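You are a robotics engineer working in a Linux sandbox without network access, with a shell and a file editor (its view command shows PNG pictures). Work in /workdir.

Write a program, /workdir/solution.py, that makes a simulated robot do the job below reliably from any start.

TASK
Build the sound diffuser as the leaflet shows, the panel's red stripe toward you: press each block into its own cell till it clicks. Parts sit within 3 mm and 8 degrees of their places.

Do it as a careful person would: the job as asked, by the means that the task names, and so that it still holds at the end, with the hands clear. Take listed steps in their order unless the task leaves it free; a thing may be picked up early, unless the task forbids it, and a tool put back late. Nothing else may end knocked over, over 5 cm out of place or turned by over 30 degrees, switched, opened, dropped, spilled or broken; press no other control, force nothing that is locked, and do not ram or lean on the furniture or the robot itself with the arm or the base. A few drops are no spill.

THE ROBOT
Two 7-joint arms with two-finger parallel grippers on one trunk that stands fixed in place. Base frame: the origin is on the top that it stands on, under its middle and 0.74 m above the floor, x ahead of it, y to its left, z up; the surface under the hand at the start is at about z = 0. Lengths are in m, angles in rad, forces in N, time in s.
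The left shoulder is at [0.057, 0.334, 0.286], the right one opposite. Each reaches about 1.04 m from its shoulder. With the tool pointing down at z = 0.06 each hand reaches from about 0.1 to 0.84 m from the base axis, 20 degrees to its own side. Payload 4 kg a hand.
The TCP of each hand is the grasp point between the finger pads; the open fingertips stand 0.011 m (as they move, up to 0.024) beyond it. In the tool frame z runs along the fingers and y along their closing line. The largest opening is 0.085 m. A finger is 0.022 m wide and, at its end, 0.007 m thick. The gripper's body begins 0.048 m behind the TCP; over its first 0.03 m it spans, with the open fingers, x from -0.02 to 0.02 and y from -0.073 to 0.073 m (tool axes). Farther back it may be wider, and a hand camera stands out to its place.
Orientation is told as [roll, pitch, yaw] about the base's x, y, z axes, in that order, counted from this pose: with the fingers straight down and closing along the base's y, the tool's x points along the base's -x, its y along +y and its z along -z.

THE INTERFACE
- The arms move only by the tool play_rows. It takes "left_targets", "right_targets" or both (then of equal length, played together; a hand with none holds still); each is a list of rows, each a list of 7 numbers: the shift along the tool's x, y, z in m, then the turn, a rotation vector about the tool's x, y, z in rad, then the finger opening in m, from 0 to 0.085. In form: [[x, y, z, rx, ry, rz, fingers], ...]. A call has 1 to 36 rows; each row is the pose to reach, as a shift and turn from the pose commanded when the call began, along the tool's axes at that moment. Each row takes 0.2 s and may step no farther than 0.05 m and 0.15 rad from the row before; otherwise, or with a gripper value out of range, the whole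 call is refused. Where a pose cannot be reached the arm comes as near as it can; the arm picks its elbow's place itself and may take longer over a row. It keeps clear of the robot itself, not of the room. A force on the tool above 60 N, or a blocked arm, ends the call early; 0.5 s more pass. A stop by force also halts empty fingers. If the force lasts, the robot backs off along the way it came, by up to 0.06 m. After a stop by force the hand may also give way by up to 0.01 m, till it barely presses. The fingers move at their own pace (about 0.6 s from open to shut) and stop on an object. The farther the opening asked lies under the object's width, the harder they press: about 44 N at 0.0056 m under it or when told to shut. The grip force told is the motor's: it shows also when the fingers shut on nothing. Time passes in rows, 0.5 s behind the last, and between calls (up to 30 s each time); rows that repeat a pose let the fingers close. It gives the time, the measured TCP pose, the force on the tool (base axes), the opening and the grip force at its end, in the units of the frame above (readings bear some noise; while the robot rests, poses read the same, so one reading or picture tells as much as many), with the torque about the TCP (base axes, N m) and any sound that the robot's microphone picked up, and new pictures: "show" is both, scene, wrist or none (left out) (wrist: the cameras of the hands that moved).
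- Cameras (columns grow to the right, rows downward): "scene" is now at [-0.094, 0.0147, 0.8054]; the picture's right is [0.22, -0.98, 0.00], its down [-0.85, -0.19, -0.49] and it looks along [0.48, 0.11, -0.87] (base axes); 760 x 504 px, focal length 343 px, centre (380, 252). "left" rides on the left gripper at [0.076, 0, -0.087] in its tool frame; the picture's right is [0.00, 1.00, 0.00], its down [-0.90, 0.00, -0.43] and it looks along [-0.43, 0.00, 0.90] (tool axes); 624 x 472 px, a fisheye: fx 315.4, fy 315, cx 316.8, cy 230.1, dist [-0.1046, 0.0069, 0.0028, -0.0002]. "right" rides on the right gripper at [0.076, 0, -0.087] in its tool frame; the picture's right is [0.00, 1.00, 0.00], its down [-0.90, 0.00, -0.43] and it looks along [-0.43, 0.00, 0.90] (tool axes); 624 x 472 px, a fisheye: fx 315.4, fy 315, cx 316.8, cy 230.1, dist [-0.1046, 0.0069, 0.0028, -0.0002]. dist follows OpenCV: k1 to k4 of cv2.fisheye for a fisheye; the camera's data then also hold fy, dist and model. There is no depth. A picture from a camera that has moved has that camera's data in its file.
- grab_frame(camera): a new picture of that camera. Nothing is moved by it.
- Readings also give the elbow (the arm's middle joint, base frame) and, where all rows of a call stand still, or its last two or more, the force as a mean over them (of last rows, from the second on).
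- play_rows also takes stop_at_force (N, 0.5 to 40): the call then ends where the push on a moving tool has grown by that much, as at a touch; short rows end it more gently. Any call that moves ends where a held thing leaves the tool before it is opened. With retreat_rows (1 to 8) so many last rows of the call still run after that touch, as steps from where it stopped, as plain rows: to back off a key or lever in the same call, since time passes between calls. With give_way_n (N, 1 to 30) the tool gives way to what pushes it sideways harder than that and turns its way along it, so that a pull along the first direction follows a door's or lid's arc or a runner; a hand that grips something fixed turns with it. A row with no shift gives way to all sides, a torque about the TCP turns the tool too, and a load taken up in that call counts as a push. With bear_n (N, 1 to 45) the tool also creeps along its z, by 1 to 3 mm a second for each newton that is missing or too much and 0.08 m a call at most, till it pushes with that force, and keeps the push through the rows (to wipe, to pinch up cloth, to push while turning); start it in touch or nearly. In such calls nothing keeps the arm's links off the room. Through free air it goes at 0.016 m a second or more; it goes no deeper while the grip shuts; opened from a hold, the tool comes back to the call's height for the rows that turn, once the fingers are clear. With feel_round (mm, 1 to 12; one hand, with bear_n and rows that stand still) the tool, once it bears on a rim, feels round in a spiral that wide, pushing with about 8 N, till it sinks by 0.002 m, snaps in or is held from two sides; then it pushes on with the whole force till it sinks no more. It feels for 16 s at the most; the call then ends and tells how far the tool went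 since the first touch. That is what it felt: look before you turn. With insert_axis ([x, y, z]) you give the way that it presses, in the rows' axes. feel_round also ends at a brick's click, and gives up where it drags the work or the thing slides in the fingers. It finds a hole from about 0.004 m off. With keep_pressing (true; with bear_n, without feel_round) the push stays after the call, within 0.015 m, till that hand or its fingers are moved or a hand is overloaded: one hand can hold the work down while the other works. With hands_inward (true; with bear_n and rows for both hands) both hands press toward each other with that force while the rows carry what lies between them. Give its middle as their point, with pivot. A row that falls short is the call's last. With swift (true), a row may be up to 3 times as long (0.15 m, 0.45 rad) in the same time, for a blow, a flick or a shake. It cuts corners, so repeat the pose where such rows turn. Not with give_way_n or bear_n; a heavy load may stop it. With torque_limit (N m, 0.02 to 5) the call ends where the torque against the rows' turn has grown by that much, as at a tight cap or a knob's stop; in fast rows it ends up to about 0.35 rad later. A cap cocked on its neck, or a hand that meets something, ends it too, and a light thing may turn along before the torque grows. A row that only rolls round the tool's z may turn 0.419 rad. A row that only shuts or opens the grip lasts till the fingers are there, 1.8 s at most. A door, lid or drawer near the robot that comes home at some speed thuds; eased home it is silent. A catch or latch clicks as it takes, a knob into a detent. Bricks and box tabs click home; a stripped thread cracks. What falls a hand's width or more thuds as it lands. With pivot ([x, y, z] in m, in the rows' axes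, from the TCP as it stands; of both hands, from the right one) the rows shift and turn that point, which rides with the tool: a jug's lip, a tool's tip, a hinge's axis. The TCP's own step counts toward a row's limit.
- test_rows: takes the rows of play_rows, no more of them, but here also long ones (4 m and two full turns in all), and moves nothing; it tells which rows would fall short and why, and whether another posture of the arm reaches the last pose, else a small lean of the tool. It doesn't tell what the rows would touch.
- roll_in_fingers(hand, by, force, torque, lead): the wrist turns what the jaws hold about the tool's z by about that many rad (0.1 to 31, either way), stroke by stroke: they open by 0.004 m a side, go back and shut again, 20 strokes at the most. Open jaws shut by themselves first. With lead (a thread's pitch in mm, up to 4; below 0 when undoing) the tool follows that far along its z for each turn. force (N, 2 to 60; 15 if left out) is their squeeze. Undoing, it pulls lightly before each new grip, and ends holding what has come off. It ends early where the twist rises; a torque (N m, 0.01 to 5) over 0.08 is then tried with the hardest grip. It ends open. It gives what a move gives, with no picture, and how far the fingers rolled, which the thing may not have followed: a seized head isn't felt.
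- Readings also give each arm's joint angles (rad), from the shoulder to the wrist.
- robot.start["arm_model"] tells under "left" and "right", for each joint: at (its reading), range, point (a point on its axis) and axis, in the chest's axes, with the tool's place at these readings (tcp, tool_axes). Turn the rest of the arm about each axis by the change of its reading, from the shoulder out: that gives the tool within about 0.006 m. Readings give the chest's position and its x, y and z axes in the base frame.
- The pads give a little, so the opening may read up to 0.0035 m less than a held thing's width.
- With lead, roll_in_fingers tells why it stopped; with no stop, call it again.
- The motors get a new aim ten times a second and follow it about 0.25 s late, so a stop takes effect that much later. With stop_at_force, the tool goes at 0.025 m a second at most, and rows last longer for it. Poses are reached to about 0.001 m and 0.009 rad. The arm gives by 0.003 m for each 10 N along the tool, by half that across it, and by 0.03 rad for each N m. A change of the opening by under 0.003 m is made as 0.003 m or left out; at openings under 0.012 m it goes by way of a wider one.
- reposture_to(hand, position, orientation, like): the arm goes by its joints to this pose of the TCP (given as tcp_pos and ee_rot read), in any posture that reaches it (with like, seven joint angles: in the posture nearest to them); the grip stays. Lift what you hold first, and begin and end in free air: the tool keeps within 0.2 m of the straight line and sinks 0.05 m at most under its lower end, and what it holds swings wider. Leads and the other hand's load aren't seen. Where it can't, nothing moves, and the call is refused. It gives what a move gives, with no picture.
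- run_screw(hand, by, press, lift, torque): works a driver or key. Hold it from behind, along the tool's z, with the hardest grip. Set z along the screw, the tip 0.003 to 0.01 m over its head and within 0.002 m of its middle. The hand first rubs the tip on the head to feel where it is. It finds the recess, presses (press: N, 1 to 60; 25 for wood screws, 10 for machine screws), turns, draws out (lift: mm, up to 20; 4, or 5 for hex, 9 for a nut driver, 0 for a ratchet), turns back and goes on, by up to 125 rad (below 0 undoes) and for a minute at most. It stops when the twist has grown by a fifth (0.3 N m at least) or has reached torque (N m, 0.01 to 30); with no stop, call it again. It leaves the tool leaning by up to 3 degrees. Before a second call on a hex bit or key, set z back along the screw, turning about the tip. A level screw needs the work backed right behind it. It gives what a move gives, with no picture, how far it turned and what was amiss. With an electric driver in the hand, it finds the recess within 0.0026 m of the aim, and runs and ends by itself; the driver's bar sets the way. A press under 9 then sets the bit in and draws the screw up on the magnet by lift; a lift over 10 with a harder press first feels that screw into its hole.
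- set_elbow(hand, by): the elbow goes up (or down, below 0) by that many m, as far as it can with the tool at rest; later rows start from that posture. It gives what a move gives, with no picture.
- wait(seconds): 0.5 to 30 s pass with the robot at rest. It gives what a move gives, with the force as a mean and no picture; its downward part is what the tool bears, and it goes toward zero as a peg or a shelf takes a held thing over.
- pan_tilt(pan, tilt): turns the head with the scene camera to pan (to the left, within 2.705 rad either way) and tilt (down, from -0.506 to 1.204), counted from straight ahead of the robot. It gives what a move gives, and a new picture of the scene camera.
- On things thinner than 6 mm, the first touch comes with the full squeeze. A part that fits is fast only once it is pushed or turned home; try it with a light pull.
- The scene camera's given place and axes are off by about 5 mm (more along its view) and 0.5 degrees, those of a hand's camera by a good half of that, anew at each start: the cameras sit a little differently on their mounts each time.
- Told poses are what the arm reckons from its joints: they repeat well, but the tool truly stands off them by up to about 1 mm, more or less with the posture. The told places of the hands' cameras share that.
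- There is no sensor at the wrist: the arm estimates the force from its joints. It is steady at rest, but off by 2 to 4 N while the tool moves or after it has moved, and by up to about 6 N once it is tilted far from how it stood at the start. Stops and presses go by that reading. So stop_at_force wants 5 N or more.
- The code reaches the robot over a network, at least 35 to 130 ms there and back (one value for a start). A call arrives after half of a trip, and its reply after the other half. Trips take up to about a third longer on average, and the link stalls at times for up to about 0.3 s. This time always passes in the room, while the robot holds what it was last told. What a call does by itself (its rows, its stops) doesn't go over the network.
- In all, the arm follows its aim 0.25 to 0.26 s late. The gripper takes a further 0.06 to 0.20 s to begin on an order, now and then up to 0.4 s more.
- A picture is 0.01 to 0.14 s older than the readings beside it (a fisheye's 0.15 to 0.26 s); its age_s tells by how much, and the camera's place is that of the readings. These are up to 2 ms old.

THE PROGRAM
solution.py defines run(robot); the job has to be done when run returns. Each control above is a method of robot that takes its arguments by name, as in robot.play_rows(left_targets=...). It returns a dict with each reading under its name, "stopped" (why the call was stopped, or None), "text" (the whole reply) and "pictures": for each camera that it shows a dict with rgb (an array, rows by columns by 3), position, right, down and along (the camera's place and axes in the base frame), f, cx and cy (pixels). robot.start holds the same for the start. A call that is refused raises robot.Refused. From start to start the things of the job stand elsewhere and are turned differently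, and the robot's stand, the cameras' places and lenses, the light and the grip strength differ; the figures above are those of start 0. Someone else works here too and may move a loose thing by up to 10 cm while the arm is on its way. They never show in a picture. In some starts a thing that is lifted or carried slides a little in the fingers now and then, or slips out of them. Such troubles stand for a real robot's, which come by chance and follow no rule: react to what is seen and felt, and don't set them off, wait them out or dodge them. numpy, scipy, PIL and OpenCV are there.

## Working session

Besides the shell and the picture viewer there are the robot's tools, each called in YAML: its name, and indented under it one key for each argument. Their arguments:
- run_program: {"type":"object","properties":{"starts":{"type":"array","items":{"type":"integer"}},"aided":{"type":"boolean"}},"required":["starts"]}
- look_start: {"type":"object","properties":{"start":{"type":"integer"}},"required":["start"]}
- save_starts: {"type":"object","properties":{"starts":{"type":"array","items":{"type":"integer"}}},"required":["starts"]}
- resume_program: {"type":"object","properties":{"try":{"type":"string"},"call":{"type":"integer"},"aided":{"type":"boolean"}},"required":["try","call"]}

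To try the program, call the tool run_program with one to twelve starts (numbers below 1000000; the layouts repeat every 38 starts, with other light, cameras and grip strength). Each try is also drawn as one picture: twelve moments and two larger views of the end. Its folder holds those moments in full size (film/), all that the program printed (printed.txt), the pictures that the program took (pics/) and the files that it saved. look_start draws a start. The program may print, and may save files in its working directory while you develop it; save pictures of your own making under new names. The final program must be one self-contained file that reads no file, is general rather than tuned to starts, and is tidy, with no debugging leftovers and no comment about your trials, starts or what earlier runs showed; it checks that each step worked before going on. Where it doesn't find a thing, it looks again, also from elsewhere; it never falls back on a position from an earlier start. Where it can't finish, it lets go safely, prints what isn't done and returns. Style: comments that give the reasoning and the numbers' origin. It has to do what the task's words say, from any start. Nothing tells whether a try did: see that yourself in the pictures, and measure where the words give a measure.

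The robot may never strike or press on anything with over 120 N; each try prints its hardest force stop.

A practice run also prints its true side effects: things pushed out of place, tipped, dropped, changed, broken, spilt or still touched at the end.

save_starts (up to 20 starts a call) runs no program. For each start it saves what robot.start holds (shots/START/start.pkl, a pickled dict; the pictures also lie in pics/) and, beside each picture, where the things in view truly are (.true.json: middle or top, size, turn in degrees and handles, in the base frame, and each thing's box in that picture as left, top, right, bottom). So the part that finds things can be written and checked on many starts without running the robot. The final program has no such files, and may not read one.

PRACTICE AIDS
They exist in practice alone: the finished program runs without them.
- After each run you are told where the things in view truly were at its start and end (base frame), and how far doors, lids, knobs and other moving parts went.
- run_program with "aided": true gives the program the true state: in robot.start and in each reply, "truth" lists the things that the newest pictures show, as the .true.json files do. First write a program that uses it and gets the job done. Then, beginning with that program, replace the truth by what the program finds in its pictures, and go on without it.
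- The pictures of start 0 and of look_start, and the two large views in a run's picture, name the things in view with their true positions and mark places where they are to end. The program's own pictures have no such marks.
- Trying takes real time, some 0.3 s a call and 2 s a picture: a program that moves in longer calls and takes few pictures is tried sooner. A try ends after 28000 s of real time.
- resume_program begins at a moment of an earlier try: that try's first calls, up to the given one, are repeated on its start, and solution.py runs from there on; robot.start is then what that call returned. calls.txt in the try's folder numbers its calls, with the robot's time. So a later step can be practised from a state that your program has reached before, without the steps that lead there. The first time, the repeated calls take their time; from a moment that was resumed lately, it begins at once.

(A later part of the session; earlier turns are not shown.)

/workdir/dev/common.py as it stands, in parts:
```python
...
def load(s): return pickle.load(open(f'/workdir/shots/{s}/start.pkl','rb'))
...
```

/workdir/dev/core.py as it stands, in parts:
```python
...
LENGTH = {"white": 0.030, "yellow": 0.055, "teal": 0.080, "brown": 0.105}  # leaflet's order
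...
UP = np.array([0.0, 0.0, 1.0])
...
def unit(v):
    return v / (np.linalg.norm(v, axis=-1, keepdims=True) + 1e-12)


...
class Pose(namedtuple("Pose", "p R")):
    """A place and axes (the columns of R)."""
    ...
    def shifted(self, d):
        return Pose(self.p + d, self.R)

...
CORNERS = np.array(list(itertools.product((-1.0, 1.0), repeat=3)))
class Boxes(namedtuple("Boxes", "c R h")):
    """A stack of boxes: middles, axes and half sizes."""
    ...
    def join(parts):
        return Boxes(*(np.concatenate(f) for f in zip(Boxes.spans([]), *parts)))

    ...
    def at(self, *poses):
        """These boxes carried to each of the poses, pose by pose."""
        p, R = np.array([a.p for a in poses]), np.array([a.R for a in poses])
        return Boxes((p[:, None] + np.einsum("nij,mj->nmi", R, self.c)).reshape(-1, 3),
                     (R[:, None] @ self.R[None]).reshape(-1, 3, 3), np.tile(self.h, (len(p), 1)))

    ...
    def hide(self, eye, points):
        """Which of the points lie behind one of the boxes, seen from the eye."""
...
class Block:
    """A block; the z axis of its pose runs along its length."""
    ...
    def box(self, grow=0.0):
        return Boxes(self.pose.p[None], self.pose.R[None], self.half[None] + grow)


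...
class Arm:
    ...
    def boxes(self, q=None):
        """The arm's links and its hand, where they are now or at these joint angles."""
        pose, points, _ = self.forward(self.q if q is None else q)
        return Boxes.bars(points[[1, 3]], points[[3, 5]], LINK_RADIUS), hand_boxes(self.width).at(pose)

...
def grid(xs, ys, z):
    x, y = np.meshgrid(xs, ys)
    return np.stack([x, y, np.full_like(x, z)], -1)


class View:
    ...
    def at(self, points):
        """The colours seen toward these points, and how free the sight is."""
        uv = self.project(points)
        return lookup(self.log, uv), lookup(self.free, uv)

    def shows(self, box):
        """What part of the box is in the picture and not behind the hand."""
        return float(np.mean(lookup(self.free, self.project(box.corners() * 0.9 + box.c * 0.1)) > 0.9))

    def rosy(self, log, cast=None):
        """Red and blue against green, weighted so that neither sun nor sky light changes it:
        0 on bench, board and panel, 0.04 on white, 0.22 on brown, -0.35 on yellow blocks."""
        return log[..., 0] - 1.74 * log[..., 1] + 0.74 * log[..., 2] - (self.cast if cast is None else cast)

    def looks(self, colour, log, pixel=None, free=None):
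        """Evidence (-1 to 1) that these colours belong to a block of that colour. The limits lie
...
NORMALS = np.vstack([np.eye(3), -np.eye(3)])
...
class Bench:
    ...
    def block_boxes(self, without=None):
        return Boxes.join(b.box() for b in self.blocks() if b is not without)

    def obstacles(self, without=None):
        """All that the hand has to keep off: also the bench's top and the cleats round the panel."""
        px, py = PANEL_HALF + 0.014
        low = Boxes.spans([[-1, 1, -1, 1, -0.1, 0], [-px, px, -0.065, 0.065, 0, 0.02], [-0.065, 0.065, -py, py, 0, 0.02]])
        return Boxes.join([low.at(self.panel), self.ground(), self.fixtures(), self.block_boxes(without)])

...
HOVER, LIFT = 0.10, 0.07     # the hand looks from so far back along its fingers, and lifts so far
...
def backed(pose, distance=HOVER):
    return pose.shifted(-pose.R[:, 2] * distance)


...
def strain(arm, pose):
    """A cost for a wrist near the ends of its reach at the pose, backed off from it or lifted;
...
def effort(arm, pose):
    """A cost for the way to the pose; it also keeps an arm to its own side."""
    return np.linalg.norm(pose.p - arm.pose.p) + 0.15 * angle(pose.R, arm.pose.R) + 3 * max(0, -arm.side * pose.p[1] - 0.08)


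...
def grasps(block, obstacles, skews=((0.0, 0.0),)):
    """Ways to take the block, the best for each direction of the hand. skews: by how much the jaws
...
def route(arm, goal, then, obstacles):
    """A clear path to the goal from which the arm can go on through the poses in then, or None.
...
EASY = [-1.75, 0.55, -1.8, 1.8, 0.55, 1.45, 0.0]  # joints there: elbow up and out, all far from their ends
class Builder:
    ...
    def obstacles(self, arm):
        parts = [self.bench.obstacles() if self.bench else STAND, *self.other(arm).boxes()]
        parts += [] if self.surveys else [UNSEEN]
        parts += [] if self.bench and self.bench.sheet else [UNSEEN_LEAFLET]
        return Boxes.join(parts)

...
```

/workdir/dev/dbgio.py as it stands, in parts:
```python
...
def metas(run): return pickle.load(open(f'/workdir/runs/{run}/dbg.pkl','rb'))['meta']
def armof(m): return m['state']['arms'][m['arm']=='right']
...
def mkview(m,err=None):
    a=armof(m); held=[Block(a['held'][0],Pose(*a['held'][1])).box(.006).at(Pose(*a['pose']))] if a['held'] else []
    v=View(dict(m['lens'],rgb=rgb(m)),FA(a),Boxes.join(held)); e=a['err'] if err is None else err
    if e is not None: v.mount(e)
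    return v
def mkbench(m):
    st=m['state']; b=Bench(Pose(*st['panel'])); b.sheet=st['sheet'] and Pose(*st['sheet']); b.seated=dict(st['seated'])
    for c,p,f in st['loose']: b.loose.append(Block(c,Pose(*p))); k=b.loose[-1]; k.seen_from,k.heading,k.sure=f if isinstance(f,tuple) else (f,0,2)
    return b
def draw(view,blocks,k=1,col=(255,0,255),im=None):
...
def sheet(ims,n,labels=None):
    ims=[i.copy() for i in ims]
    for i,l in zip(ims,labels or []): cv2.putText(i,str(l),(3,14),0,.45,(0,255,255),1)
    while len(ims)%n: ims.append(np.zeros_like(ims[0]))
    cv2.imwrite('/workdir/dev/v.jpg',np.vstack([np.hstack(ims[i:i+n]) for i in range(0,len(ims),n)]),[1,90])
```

```bash
cd /workdir; for s in 3 10; do echo == $s; grep -v "^\[[0-9 ]*\]     [lr] \(7\|9\|19\).0" runs/011_start$s/printed.txt | grep -v "  load\|fetch" | cut -c1-130 | sed 's/cost/c/; s/sure/s/; s/lowered True click True/OK/; s/block at.*//'; done
```

```text
== 3
[2 10]    reposture_to r  [ 319.8 -499.9  319.8] F [0.2 0.8 0.4] w 85.3 g 0  None
[4 20]    reposture_to l  [320.  499.5 319.9] F [-0.9  0.7 -1.2] w 85.3 g 0  None
[13 35] calibrated left [ 2.6 -0.7 -3.8  2.8  0.4  1.2] [420.3  -7.6  -0. ]
[30 73] calibrated right [-2.  -0.5  3.3  0.4  1.3 -1.2] [420.3  -7.4   0.1]
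[38 90] survey 1 plan True [5, 4, 4, 4] cpu 32
[40 119]  take right white [576.1   4.   24. ] err [1.1 2.  0. ] h0 c 0.3 s 3.3 head 0.2 lean 0
[49 143]     r feel [504.5   9.5  66.3] F [0.9 1.4 2.2] w 38.1 g 20  it sank and bears again, or is held from two sides; the comm
[50 146]   OK off seat [-0.4 -2.  -3.1] 
[55 152]  take right white [262.1 188.9  15. ] err [1.1 1.9 0. ] h0 c 0.0 s 3.1 head 0.0 lean 0
[64 187]     r feel [379.   52.3  64.9] F [-2.8 -5.9 10.3] w 38.1 g 20  None
[65 189]   OK off seat [ 0.6 -0.7 -4.1] 
[71 199]  take left white [592.8 279.3  15. ] err [-0.2  0.3  0. ] h0 c 0.0 s 2.7 head 0.0 lean 0
[79 216]   OK off seat [ 0.1 -1.1  2.5] 
[86 231]  take left white [155.6  58.1  24. ] err [0.6 0.1 0. ] h0 c 2.0 s 2.1 head 0.0 lean 0
[97 261]   OK off seat [-1.   0.2  2.1] 
[102 275]    reposture_to l  [320.3 500.  320.1] F [-1.  -0.1 -0.4] w 85.3 g 0  None
[104 280]  take left white [155.7   6.1  24. ] err [-0.3  2.1  0. ] h0 c 0.7 s 3.2 head 0.0 lean 0
[114 304]   OK off seat [ 0.3 -0.6 -3.5] 
[119 312]  take left yellow [779.2 163.9  19.7] err [ 1.2 -0.1  0.7] h1 c 4.5 s 2.0 head 0.0 lean 28
[130 334]  set down [540.  320.   27.5] up
[133 339]  take left yellow [540.4 319.9  27.5] err [ 0.4  0.9 -0.5] h0 c 0.0 s 1.9 head 0.8 lean 0
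[143 367]     l feel [378.4 -28.9  84.5] F [-1.1  0.1  1.5] w 38.1 g 21  it sank and bears again, or is held from two sides; the c
[144 370]   OK off seat [ -1.6  -3.3 -12.1] 
Trying again: the yellow block is no longer there
View left out: no way for the right arm
[171 421] survey 2 plan True [5, 4, 5, 4] cpu 55
[173 428]  take right yellow [673.3  52.   28. ] err [1.3 1.  0. ] h2 c 6.4 s 2.0 head 0.0 lean 30
[184 448]  set down [300. 200.  19.] lying
Trying again: the yellow block is no longer there
[192 469]    reposture_to r  [ 320.2 -499.5  319.8] F [0.5 0.9 0.1] w 85.3 g 0  None
[194 474]  take right yellow [228.8  47.5  28.6] err [0.8 0.5 0.6] h1 c 4.5 s 2.0 head 0.2 lean 29
[205 493]  set down [180.  60.  28.] lying
Trying again: the yellow block is no longer there
[231 550] survey 3 plan True [5, 4, 4, 4] cpu 69
[234 561]  take left yellow [172.4 242.6  19. ] err [-3.6 -2.4  0. ] h1 c 4.9 s 2.0 head 0.0 lean 45
[245 585]  set down [480.  260.   27.5] up
[248 589]  take left yellow [480.2 260.4  27.5] err [ 0.2  1.4 -0.5] h0 c 0.0 s 1.9 head 0.0 lean 0
[261 620]  set down [420.  200.   27.5] up
[263 625]  take left yellow [300.3 201.3  19. ] err None h2 c 6.1 s 2.0 head -0.0 lean 15
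[274 644]  set down [420. 320.  19.] lying
[276 649]  take left yellow [420.2 318.1  19.7] err None h1 c 4.5 s 2.0 head 0.0 lean 29
[287 667]  set down [500. 300.  19.] lying
Trying again: the yellow block is no longer there
[311 716] survey 4 plan True [5, 4, 4, 4] cpu 85
[314 727]  take left yellow [499.6 298.5  19.6] err None h1 c 4.5 s 2.0 head 0.0 lean 29
[325 745]  set down [520. 280.  19.] lying
[327 749]  take left yellow [520.8 282.7  19. ] err None h1 c 4.9 s 1.5 head 4.1 lean 45
[339 772]  set down [540.  260.   27.5] up
[342 777]  take left yellow [540.1 254.1  27.7] err None h0 c 0.0 s 1.9 head 4.1 lean 1
[352 800]   OK off seat [-0.4 -2.1 -8.8] 
[358 814]  take left yellow [180.2  59.9  29.7] err None h2 c 6.0 s 2.0 head 0.0 lean 4
[370 836]  set down [ 280. -200.   19.] lying
[372 838]  take left yellow [ 280.5 -200.9   19.7] err None h1 c 4.7 s 1.9 head 0.0 lean 28
[384 862]  set down [520. 280.  19.] lying
[387 869]  take left yellow [518.9 282.3  19. ] err None h1 c 4.6 s 1.7 head 4.0 lean 30
[399 892]  set down [520.  260.   27.5] up
[402 899]  take left yellow [520.  259.9  27.5] err None h0 c 0.0 s 1.6 head 5.1 lean 0
[412 922]   OK off seat [ -0.2  -1.6 -13.1] 
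[417 929]  take left yellow [420.6 201.8  28. ] err None h2 c 7.6 s 1.9 head -0.5 lean 61
[429 953]  set down [420. 200.  19.] lying
[433 962]  take left yellow [421.  197.7  19.6] err [-0.   0.7  0.6] h1 c 4.5 s 1.9 head 0.5 lean 29
[445 987]  set down [540.  320.   27.5] up
[448 992]  take left yellow [540.7 319.   27.7] err [-0.3 -0.  -0.3] h0 c 0.0 s 1.9 head 1.7 lean 1
[459 1021]     l feel [335.9  52.7  83.6] F [-0.3 -0.9  0.9] w 38.1 g 20 snap it sank and bears again, or is held from two sides; 
[459 1021]   OK off seat [-1.1 -1.9  0.5] 
[465 1030]  take left teal [741.4  44.6  28.4] err [1.4 0.6 0.4] h1 c 4.3 s 2.0 head -0.0 lean 29
[476 1051]  set down [440. 200.  40.] up
[478 1055]  take left teal [439.7 199.6  40. ] err [0.7 1.6 0. ] h0 c 0.0 s 1.9 head 4.0 lean 0
[487 1074]   OK off seat [  0.1  -0.9 -10.6] 
[492 1082]  take left teal [ 430.8 -148.5   28. ] err [1.8 1.5 0. ] h1 c 6.3 s 1.9 head -0.0 lean 30
[503 1105]  set down [ 300. -200.   40.] up
[506 1111]  take left teal [ 299.8 -200.4   40. ] err [1.8 2.6 0. ] h0 c 0.0 s 1.9 head 0.8 lean 0
[516 1133]   OK off seat [ 0.7 -0.4 -2.2] 
[523 1142]  take left teal [569.2 156.6  19. ] err [1.2 1.6 0. ] h1 c 6.8 s 1.9 head -0.0 lean 30
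[535 1161]  set down [540. 200.  19.] lying
[538 1169]  take left teal [537.1 200.6  19. ] err [-0.9  0.6  0. ] h1 c 4.4 s 1.9 head 1.4 lean 30
[549 1190]  set down [600. 180.  40.] up
[551 1193]  take left teal [600.6 178.8  40. ] err [-0.4  1.8  0. ] h0 c 0.0 s 1.9 head 2.7 lean 0
[560 1216]     l feel [462.2  10.7 108.6] F [-2.   2.3  1.2] w 38.1 g 21 snap it sank and bears again, or is held from two sides; 
[560 1216]   OK off seat [ 0.4  1.9 -0.3] 
[566 1228]  take right teal [ 31.8 136.6  19. ] err [0.8 0.6 0. ] h2 c 6.0 s 2.0 head -0.0 lean 0
[577 1246]  set down [180.  60.  28.] lying
[579 1252]  take right teal [180.1  61.   28. ] err [1.1 2.  0. ] h1 c 4.8 s 1.9 head 4.0 lean 30
[590 1274]  set down [200. 240.  40.] up
[592 1278]  take right teal [195.7 241.4  40. ] err [-0.3  1.4  0. ] h0 c 0.0 s 1.9 head 4.7 lean 0
[602 1301]   OK off seat [  1.5  -0.2 -12.8] 
[607 1308]  take right brown [665.7 -99.3  61.5] err [-0.3  1.7 -0.5] h0 c 0.0 s 1.8 head 0.0 lean 0
[616 1329]     r feel [504.3 -30.7 133.3] F [-0.2 -0.5  1.2] w 38.1 g 21 snap it sank and bears again, or is held from two sides; 
[616 1329]   OK off seat [-0.8 -0.2  0.8] 
[621 1335]  take right brown [104.9 -99.4  61.5] err [-0.1  1.6 -0.5] h0 c 0.0 s 1.9 head 0.0 lean 0
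[631 1359]   OK off seat [  0.9  -0.7 -11.7] 
[636 1365]  take right brown [218.5 -50.9  28. ] err [0.5 2.1 0. ] h2 c 6.0 s 1.9 head -0.0 lean 0
[647 1384]  set down [260. 220.  19.] lying
[649 1386]  take right brown [257.9 220.1  19. ] err [-0.1  1.1  0. ] h1 c 4.8 s 2.0 head -0.0 lean 30
[660 1407]  set down [200.  220.   52.5] up
[663 1412]  take right brown [197.8 220.7  52.5] err [-0.2  1.7 -0.5] h0 c 0.0 s 1.9 head 0.0 lean 0
[673 1436]   OK off seat [  0.8  -0.1 -10.9] 
[680 1450]  take left brown [751.7 -71.4  28. ] err [246.7 -40.4 -52. ] h1 c 4.6 s 1.9 head 0.0 lean 30
[691 1472]  set down [500.  200.   52.5] up
[693 1475]  take left brown [498.7 199.1  52.5] err [ 77.7 146.1 -27.5] h0 c 0.0 s 1.9 head 0.1 lean 0
[703 1499]   OK off seat [ 0.8 -1.7 -8.5] 
Done: every block is pressed home in its cell.
[707 1507] end; cpu 118
== 10
[2 10]    reposture_to r  [ 319.4 -500.1  319.8] F [ 0.9 -0.9  0.4] w 85.3 g 0  None
[4 21]    reposture_to l  [320.  499.5 319.7] F [ 0.  -0.7 -1.4] w 85.3 g 0  None
[13 36] calibrated left [-0.3  1.   1.9 -1.3  1.3 -5.6] [420.9  -9.8   0. ]
[30 74] calibrated right [ 1.4  1.3  2.3 -0.5 -2.7 -1.4] [421.5 -10.3   0.2]
[38 92] survey 1 plan True [5, 4, 4, 4] cpu 33
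[40 123]  take right white [133.1  71.8  24. ] err [ 1.1 -0.2  0. ] h0 c 0.0 s 3.0 head 0.0 lean 0
[49 144]   OK off seat [-0.6  0.2 -0. ] 
[54 149]  take right white [369.6 150.9  19.9] err [ 1.6 -0.1 -0.1] h0 c 0.0 s 3.1 head 0.0 lean 11
[64 177]   OK off seat [-0.4  0.3  0.1] 
[69 191]    reposture_to r  [ 319.9 -499.7  320.3] F [-0.2 -2.3 -0.3] w 84.9 g 0  None
[71 194]  take left white [505.1 236.3  15. ] err [0.1 0.3 0. ] h0 c 0.0 s 3.0 head 0.0 lean 0
[80 214]   OK off seat [-0.6  0.2 -1.4] 
[85 221]  take left white [682.7  26.4  24. ] err [0.7 0.4 0. ] h1 c 3.7 s 2.9 head 0.0 lean 15
[97 246]  set down [560. 180.  15.] up
[99 248]  take left white [560.1 180.2  15. ] err [1.1 0.2 0. ] h0 c 0.0 s 3.1 head 0.1 lean 0
[108 269]   OK off seat [0.1 0.  0.5] 
[113 275]  take left white [157.9 251.6  15. ] err [ 0.9 -0.4  0. ] h1 c 4.5 s 2.0 head 0.1 lean 30
[125 298]  set down [460. 200.  15.] up
[127 300]  take left white [460.3 202.1  15. ] err [0.3 0.1 0. ] h0 c 0.0 s 3.2 head 0.8 lean 0
[136 322]   OK off seat [-0.3  1.  -0.6] 
[141 331]  take left yellow [688.6  96.1  28. ] err [ 0.6 -1.9  0. ] h1 c 4.8 s 1.9 head 0.0 lean 30
[152 351]  set down [580. 180.  19.] lying
[155 358]  take left yellow [579.9 182.9  19. ] err [0.9 0.9 0. ] h1 c 4.6 s 1.9 head 2.4 lean 30
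[166 380]  set down [540.  180.   27.5] up
[169 386]  take left yellow [539.6 179.5  27.5] err [ 0.6  0.5 -0.5] h0 c 0.0 s 1.9 head 5.9 lean 0
[179 407]   OK off seat [-0.3  0.1  0. ] 
[184 414]  take left yellow [197.3 177.9  19. ] err [ 1.3 -0.1  0. ] h1 c 5.2 s 1.9 head -0.1 lean 60
[196 439]  set down [400.  200.   27.5] up
[201 448]  take left yellow [401.6 201.8  27.9] err [ 1.6 -0.2 -0.1] h2 c 7.6 s 1.9 head -0.6 lean 61
[213 472]  set down [480. 200.  19.] lying
[215 482]    reposture_to l  [320.  500.2 320.1] F [-0.3  0.3 -0.3] w 85.3 g 0  None
[217 486]  take left yellow [478.6 199.5  19. ] err [-0.4 -0.5  0. ] h1 c 4.6 s 1.9 head 4.9 lean 30
[228 508]  set down [580.  240.   27.5] up
[231 514]  take left yellow [580.2 241.   27.5] err [ 0.2 -0.  -0.5] h0 c 0.0 s 1.9 head 8.8 lean 0
[240 535]   OK off seat [ 0.1 -0.7  0.4] 
[246 548]  take left yellow [741.8 156.8  19.3] err [ 0.8 -0.2  0.3] h1 c 5.8 s 1.9 head 0.4 lean 30
[258 572]  set down [560.  180.   27.5] up
[260 575]  take left yellow [560.2 180.   27.5] err [ 1.2  0.  -0.5] h0 c 0.0 s 1.9 head 2.0 lean 0
[268 593]   OK off seat [-0.7  0.   0.7] 
[274 601]  take left yellow [240.9 -11.6  28. ] err [ 0.9 -0.6  0. ] h2 c 6.0 s 1.9 head -0.0 lean 0
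Trying again: no place to set the block down
[296 635]  set down [500. 200.  19.] lying
[299 638]  take left yellow [501.2 200.1  19. ] err [ 1.2 -0.9  0. ] h1 c 4.6 s 1.8 head 11.6 lean 30
[311 662]  set down [400.  200.   27.5] up
[314 667]  take left yellow [400.5 200.5  27.5] err [ 0.5 -0.5 -0.5] h0 c 0.0 s 1.8 head 14.2 lean 0
[324 689]   OK off seat [ 0.6  0.7 -0.8] 
[329 696]  take left teal [ 312.5 -160.1   27.9] err [-1.5 -0.1  1.9] h1 c 4.7 s 2.0 head 0.0 lean 22
[340 720]  set down [400. 200.  40.] up
[342 724]  take left teal [400.3 199.9  40. ] err [ 0.3 -0.1  0. ] h0 c 0.0 s 2.0 head 0.0 lean 0
[355 747]  set down [540. 180.  40.] up
[357 750]  take left teal [587.1 -45.9  28. ] err [ 0.1 -2.9  0. ] h2 c 6.5 s 1.9 head -0.7 lean 15
[368 771]  set down [400. 220.  19.] lying
[370 777]  take left teal [133.1 -18.6  28. ] err [0.1 1.4 0. ] h1 c 4.9 s 1.9 head -0.0 lean 30
[384 810]  set down [640. 280.  19.] lying
[388 820]  take left teal [639.9 279.5  19. ] err [ 0.9 -0.5  0. ] h1 c 4.4 s 1.9 head 4.0 lean 30
[399 842]  set down [600. 280.  40.] up
[403 852]  take left teal [599.9 280.8  40. ] err [-0.1 -0.2  0. ] h0 c 0.0 s 1.9 head 6.6 lean 0
[412 873]   OK off seat [-0.8  0.1 -0. ] 
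[417 880]  take left teal [399.5 220.8  19. ] err [ 0.5 -0.2  0. ] h1 c 4.8 s 1.9 head 1.0 lean 30
[429 904]  set down [400. 200.  40.] up
[432 910]  take left teal [399.1 198.5  40. ] err [ 0.1 -0.5  0. ] h0 c 0.0 s 2.0 head 1.8 lean 0
[442 933]   OK off seat [-0.1 -0.8  1.3] 
[447 939]  take left teal [539.8 179.1  40. ] err [-0.2 -0.9  0. ] h2 c 7.6 s 1.9 head -4.0 lean 60
[459 963]  set down [480. 220.  19.] lying
[462 969]  take left teal [480.  217.1  19. ] err [ 0.  -0.9  0. ] h1 c 4.4 s 2.0 head 4.0 lean 30
[473 990]  set down [560. 300.  40.] up
[475 994]  take left teal [560.4 300.6  40. ] err [ 0.4 -0.4  0. ] h0 c 0.0 s 2.0 head 8.0 lean 0
[485 1023]   OK off seat [ 0.2 -0.5  0. ] 
[494 1041]  take left teal [830.9 -52.6  19. ] err [-0.1 -0.6  0. ] h2 c 10.0 s 2.0 head -3.4 lean 29
Trying again: the fingers did not shut on the teal block's faces
[503 1066]  take right teal [837.3 -57.8  19. ] err [ 0.3 -1.8  0. ] h2 c 9.7 s 2.0 head -3.4 lean 32
[514 1088]  set down [300. 200.  19.] lying
[517 1094]  take right teal [299.8 201.1  19.7] err [ 1.8 -0.9  0.7] h1 c 4.3 s 2.0 head 4.8 lean 29
[530 1125]  set down [300. 180.  40.] up
[532 1128]  take right teal [301.4 180.7  40. ] err [ 1.4 -1.3  0. ] h0 c 0.0 s 1.9 head 9.0 lean 0
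[541 1151]     r feel [335.6 -29.7 109. ] F [0.9 0.  1.2] w 38.1 g 28 snap it sank and bears again, or is held from two sides; the
[541 1151]   OK off seat [ 0.9 -2.1  1.5] 
[546 1157]  take right brown [ 666.7 -100.9   61.5] err [ 0.7 -0.9 -0.5] h0 c 0.0 s 1.8 head 0.0 lean 0
[555 1178]     r feel [504.1 -29.4 135.4] F [ 0.8 -0.9  0.7] w 38.1 g 29  it sank and bears again, or is held from two sides; the 
[556 1181]   OK off seat [ 0.4 -1.5  0.8] 
[561 1186]  take right brown [ 735.7 -100.7   61.5] err [231.7 -70.7 -18.5] h1 c 3.4 s 1.8 head 0.0 lean 15
[572 1208]  set down [300.  180.   52.5] up
[574 1210]  take right brown [301.2 181.6  52.5] err [-202.8  211.6  -27.5] h0 c 0.0 s 1.9 head 2.4 lean 0
[583 1232]   OK off seat [ 0.4 -0.3  1. ] 
[588 1238]  take right brown [ 158.3 -140.8   28.4] err [ 1.3 -1.8  0.4] h1 c 4.3 s 1.9 head 2.0 lean 29
[599 1260]  set down [300.  180.   52.5] up
[601 1263]  take right brown [301.1 180.8  52.6] err [ 1.1 -1.2 -0.4] h0 c 0.0 s 1.9 head 5.4 lean 0
[610 1284]   OK off seat [-0.   0.2  0.1] 
[615 1291]  take right brown [  54.5 -145.7   26.6] err [ 1.5 -0.7  0.6] h1 c 4.6 s 1.9 head 2.0 lean 38
[626 1315]  set down [180.  180.   52.5] up
[629 1321]  take right brown [180.  180.2  52.5] err [ 2.  -0.8 -0.5] h0 c 0.0 s 1.9 head 2.2 lean 0
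[639 1346]   OK off seat [ 0.6  0.4 -1.3] 
Done: every block is pressed home in its cell.
[644 1354] end; cpu 101
```

```bash
cd /workdir/dev; cat >> dbgio.py <<'E'
class _R:
    class Refused(Exception): pass
def dbg(run): return pickle.load(open(f'/workdir/runs/{run}/dbg.pkl','rb'))
def mkbuilder(st,start):
    import common
    R=_R(); R.start=common.load(start%38); b=Builder(R); b.bench=mkbench(dict(state=st))
    b.plan,b.surveys,b.vain=st['plan'],st['surveys'],[Pose(*v) for v in st['vain']]
    b.parked={a for a in b.arms if a.name in st['parked']}
    for a,x in zip(b.arms,st['arms']):
        a.camera_error,a.opening,a.pose,a.q,a.width=x['err'],x['opening'],Pose(*x['pose']),x['q'],x['width']
        a.held=x['held'] and Block(x['held'][0],Pose(*x['held'][1]),*x['held'][2:])
    return b
E
cat > t1.py <<'E'
from dbgio import *
d=dbg('011_start0'); b=mkbuilder(d['states'][402],0)
for k in b.bench.loose: print(k.colour,k.pose.p*1e3,k.pose.R[:,2]*10,k.heading)
for k in b.bench.loose:
  if k.colour!='teal': continue
  print(k.pose.p)
  for g in sorted(grasps(k,b.bench.obstacles(k)),key=lambda g:g.cost)[:7]:
    out=[]
    for arm in b.arms:
        other=b.other(arm); ob=Boxes.join([b.bench.obstacles(),*other.boxes(None if other in b.parked else EASY)])
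        out.append('%.1f %.1f %s'%(strain(arm,g.pose),effort(arm,backed(g.pose)),bool(route(arm,backed(g.pose),[g.pose,g.pose.shifted(UP*LIFT)],ob))))
    print('  h',g.handlings,'%.1f'%g.cost,g.pose.R[:,2]*10,g.pose.R[:,0]*10,out)
print(b.arms[0].q)
E
python t1.py
```

```text
brown [ 165.1 -118.    28. ] [4.8 8.8 0. ] 0.0
brown [665.8 -99.7  61.5] [ 0. -0. 10.] 0.0
brown [ 103.2 -101.5   61.5] [-0.  0. 10.] 0.0
teal [ 445.2 -146.5   28. ] [ 9.9  1.6 -0. ] -0.0
brown [734.6 -99.5  61.5] [ 0.  0. 10.] 0.0
teal [539.4 180.1  40. ] [ 0. -0. 10.] -1.5328712589440208
teal [400. 220.  19.] [-8.4  5.4  0. ] -2.0347797186077896
[ 0.4 -0.1  0. ]
  h 1 6.6 [ 4.9  0.8 -8.7] [-8.5 -1.4 -5. ] ['0.0 1.0 True', 'inf 0.9 False']
  h 1 6.6 [ 4.9  0.8 -8.7] [8.5 1.4 5. ] ['0.0 0.8 True', 'inf 0.5 False']
  h 2 8.3 [ -0.  -0. -10.] [-9.9 -1.6  0. ] ['0.0 0.9 True', '0.0 0.9 True']
  h 2 8.3 [ -0.  -0. -10.] [ 9.9  1.6 -0. ] ['0.0 0.7 True', '0.0 0.4 True']
  h 2 8.4 [ 2.6  0.4 -9.7] [-9.5 -1.5 -2.6] ['0.0 1.0 True', '0.0 0.9 True']
  h 2 8.4 [ 2.6  0.4 -9.7] [9.5 1.5 2.6] ['0.0 0.7 True', '0.0 0.4 True']
  h 2 8.5 [-2.6 -0.4 -9.7] [-9.5 -1.5  2.6] ['0.5 0.9 True', '0.0 0.9 True']
[0.5 0.2 0. ]
  h 2 7.6 [ 8.7  0.1 -5. ] [5.  0.1 8.7] ['inf 0.2 False', '0.0 1.2 True']
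  h 2 7.6 [-8.7 -0.1 -5. ] [-5.  -0.1  8.7] ['inf 0.6 False', 'inf 1.5 False']
  h 2 7.6 [-8.7 -0.1 -5. ] [ 5.   0.1 -8.7] ['inf 0.4 False', 'inf 1.2 False']
  h 2 7.6 [ 0.1 -8.7 -5. ] [-0.1  5.  -8.7] ['0.0 0.5 True', 'inf 1.7 False']
  h 2 7.6 [ 0.1 -8.7 -5. ] [ 0.1 -5.   8.7] ['0.0 0.4 True', 'inf 1.7 False']
  h 2 7.7 [-7.1 -0.1 -7.1] [-7.1 -0.1  7.1] ['inf 0.6 False', 'inf 1.5 False']
  h 2 7.7 [-7.1 -0.1 -7.1] [ 7.1  0.1 -7.1] ['inf 0.4 False', 'inf 1.2 False']
[0.4 0.2 0. ]
  h 1 5.0 [-4.2  2.7 -8.7] [-7.3  4.7  5. ] ['0.0 0.5 False', '0.4 1.4 True']
  h 2 6.0 [ -0.   0. -10.] [ 8.4 -5.4 -0. ] ['0.0 0.0 True', '0.1 1.3 True']
  h 2 6.0 [ -0.   0. -10.] [-8.4  5.4  0. ] ['0.0 0.5 True', '0.1 1.5 True']
  h 2 6.1 [-2.2  1.4 -9.7] [-8.1  5.3  2.6] ['0.0 0.5 True', '0.1 1.5 True']
  h 2 6.1 [ 2.2 -1.4 -9.7] [ 8.1 -5.3  2.6] ['0.7 0.1 True', '0.2 1.3 False']
  h 2 6.1 [ 2.2 -1.4 -9.7] [-8.1  5.3 -2.6] ['0.7 0.5 True', '0.2 1.6 True']
  h 2 6.3 [-2.2  1.4 -9.7] [ 8.1 -5.3 -2.6] ['0.0 0.1 True', '0.1 1.2 True']
[-0.5  0.7 -1.2  2.   0.8  1.  -0.6]
```

```bash
cd /workdir/dev; cat > t1.py <<'E'
from dbgio import *
d=dbg('011_start3'); b=mkbuilder(d['states'][38],3)
a=b.arms[0]; np.set_printoptions(precision=3); print(a.range.T); print(a.points); print(a.axes)
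M=d['meta']; print([(i,m['call'],m['tag']) for i,m in enumerate(M) if 144<m['call']<300 and m['tag']=='hover'])
E
python t1.py; grep -n "no longer" -B3 /workdir/runs/011_start3/printed.txt | cut -c1-120
```

```text
[[-3.054 -2.199 -3.054  0.035 -3.054 -2.042 -3.054]
 [ 3.054  2.199  3.054  2.531  3.054  2.042  3.054]]
[[0.06  0.33  0.158]
 [0.06  0.335 0.286]
 [0.121 0.343 0.487]
 [0.179 0.339 0.689]
 [0.346 0.216 0.661]
 [0.432 0.157 0.647]
 [0.432 0.157 0.479]]
[[ 0.     0.    -1.   ]
 [-0.017  1.     0.   ]
 [ 0.291  0.005  0.957]
 [ 0.538  0.826 -0.168]
 [ 0.816 -0.561 -0.139]
 [ 0.566  0.824  0.   ]
 [ 0.    -0.    -1.   ]]
[(28, 151, 'hover'), (29, 154, 'hover'), (36, 173, 'hover'), (39, 186, 'hover'), (40, 189, 'hover'), (41, 194, 'hover'), (44, 208, 'hover'), (45, 211, 'hover'), (53, 234, 'hover'), (56, 248, 'hover'), (59, 263, 'hover'), (62, 276, 'hover'), (65, 290, 'hover'), (66, 293, 'hover')]
48-[144 370]     l 19.0 [378.1 -30.5  70. ] F [-2.  -1.  14.9] w 38.1 g 20 snap None
49-[144 370]   lowered True click True off seat [ -1.6  -3.3 -12.1] block at [379.8 -29.8  54.5]
50-[147 374] fetch yellow [5, 3, 4, 4]
51:Trying again: the yellow block is no longer there
--
58-[182 445]     r 7.0 [292.3 198.8  35.7] F [0.5 1.5 1.8] w 55.1 g 21  touch by as much as was asked; the commanded pos
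59-[184 448]  set down [300. 200.  19.] lying
60-[184 448] fetch yellow [5, 4, 5, 4]
61:Trying again: the yellow block is no longer there
--
67-[203 490]     r 7.0 [173.2  76.8  46.3] F [0.2 0.7 2.3] w 38.1 g 20  touch by as much as was asked; the commanded pos
68-[205 493]  set down [180.  60.  28.] lying
69-[205 493] fetch yellow [5, 4, 5, 4]
70:Trying again: the yellow block is no longer there
--
94-[285 664]     l 7.0 [498.3 318.7  38.1] F [-1.3 -0.8  1. ] w 38.1 g 21  touch by as much as was asked; the commanded 
95-[287 667]  set down [500. 300.  19.] lying
96-[287 667] fetch yellow [5, 4, 4, 4]
97:Trying again: the yellow block is no longer there
```

```bash
cd /workdir/dev; cat > t1.py <<'E'
from dbgio import *
M=metas('011_start3'); ims=[];lab=[]
for i in (27,28,29,36,37,38,39,40,44,45,65,66):
    m=M[i]; v=mkview(m); B=mkbench(m); a=armof(m)
    im=draw(v,B.loose)
    if a['held']: im=draw(v,[Block(a['held'][0],Pose(*a['pose'])@Pose(*a['held'][1]))],col=(0,255,0),im=im)
    ims.append(cv2.resize(im,None,fx=.75,fy=.75,interpolation=cv2.INTER_AREA)); lab.append((i,m['call'],m['tag'],m['arm']))
sheet(ims,3,lab)
E
python t1.py
```

```text
(no output)
```

View /workdir/dev/v.jpg

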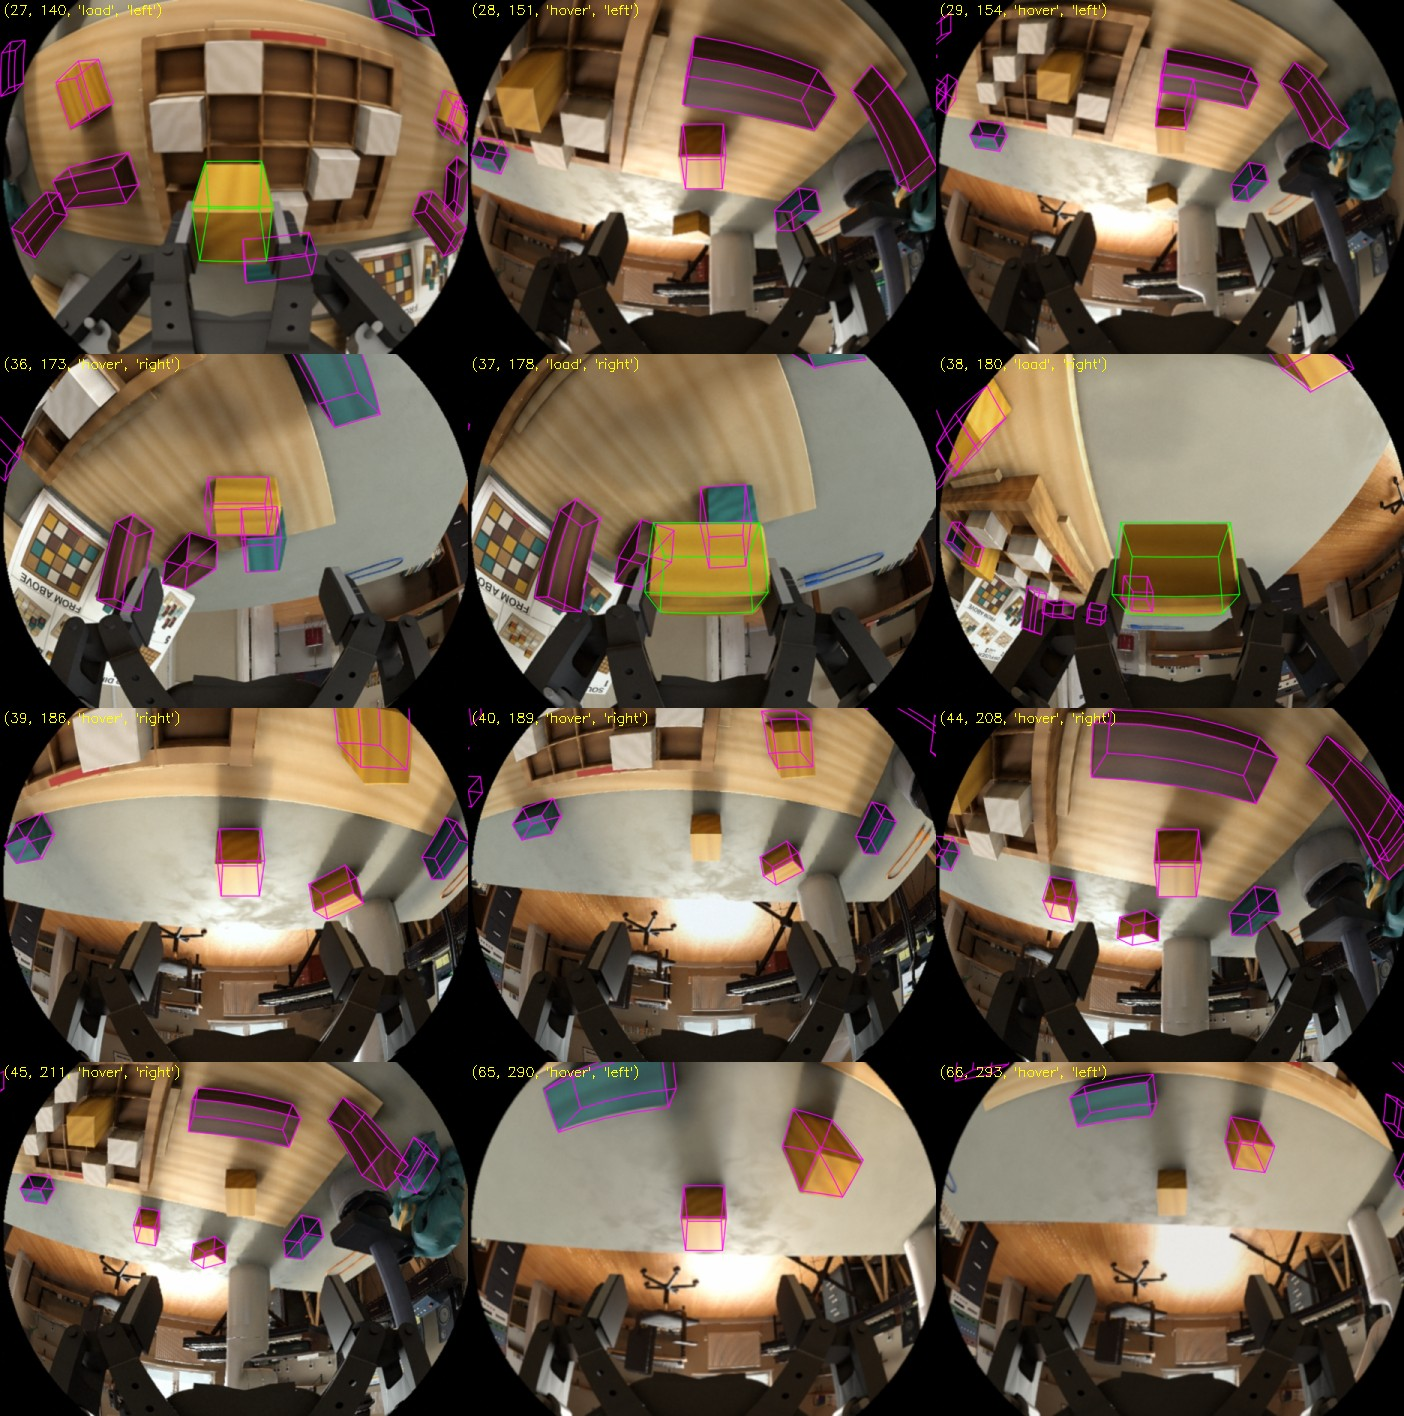

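```bash
cd /workdir/dev; cat > t_glare.py <<'E'
from dbgio import *
import sys
rows=[]
for run in sys.argv[1:]:
  for i,m in enumerate(metas(run)):
    if m['tag'] not in('hover','load','survey'): continue
    B=mkbench(m)
    if not B.loose: continue
    v=mkview(m)
    lg,fr=v.at(grid(np.arange(0.1, 0.9, 0.01), np.arange(-0.17, 0.3, 0.01), 0.0)); ref=np.median(lg[fr>.9][:,1]) if (fr>.9).sum()>20 else 0
    for b in B.loose:
        d=np.linalg.norm(b.pose.p-v.pose.p)
        if d>.33 or v.shows(b.box())<.9: continue
        T=[t for t in m['truth'] if b.colour in t['name'] and np.linalg.norm(b.pose.p-t['centre'])<.005]
        if not T and m['truth']: continue
        cover=Boxes.join([v.arms,B.block_boxes(b)])
        for n in NORMALS:
            N=b.pose.R@n; c=b.pose.p+b.pose.R@(n*b.half); s=unit(v.pose.p-c)
            if N@s<.3: continue
            P=c+(CORNERS*b.half*.6*(n==0))@b.pose.R.T
            if cover.hide(v.pose.p,P).any(): continue
            l,f=v.at(P); l=l.mean(0)
            e=float(v.looks(b.colour,l))
            rows.append((run,i,b.colour,N[2]>.7,np.degrees(np.arccos(N@s)),e,l[1]-ref,l[0]-l[1],l[2]-l[1],float(v.rosy(l)),np.exp(l[1])))
for c in LENGTH:
  for top in (1,0):
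    r=[x for x in rows if x[2]==c and x[3]==top]; bad=[x for x in r if x[5]<.3]
    print(c,'top' if top else 'side',len(r),'bad',len(bad))
    for x in bad[::max(1,len(bad)//7)]: print('    ',x[0][4:],x[1],'ang %.0f e %.1f rel %.2f red %.2f blue %.2f rosy %.2f G %.0f'%x[4:])
E
python t_glare.py 011_start3 011_start0 011_start10
```

```text
white top 27 bad 0
white side 13 bad 6
     start3 19 ang 63 e -0.3 rel -0.44 red 0.18 blue -0.25 rosy 0.04 G 92
     start3 20 ang 57 e -1.0 rel -0.47 red 0.25 blue -0.33 rosy 0.06 G 81
     start0 14 ang 72 e 0.2 rel -0.21 red 0.12 blue -0.22 rosy 0.03 G 116
     start0 16 ang 47 e -1.0 rel -0.54 red 0.21 blue -0.40 rosy -0.00 G 95
     start0 18 ang 52 e -1.0 rel -0.43 red 0.21 blue -0.41 rosy -0.01 G 99
     start10 15 ang 53 e 0.2 rel -0.62 red 0.11 blue -0.22 rosy -0.03 G 79
yellow top 108 bad 4
     start3 28 ang 56 e -1.0 rel 0.19 red 0.20 blue -0.31 rosy 0.01 G 187
     start3 39 ang 55 e -1.0 rel 0.30 red 0.10 blue -0.25 rosy -0.02 G 231
     start3 44 ang 55 e -1.0 rel 0.10 red 0.18 blue -0.31 rosy 0.01 G 177
     start3 65 ang 56 e -1.0 rel 0.28 red 0.14 blue -0.25 rosy 0.02 G 218
yellow side 92 bad 0
teal top 137 bad 0
teal side 82 bad 0
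brown top 50 bad 1
     start3 109 ang 41 e -0.1 rel -0.19 red 0.14 blue -0.09 rosy 0.11 G 98
brown side 37 bad 0
```

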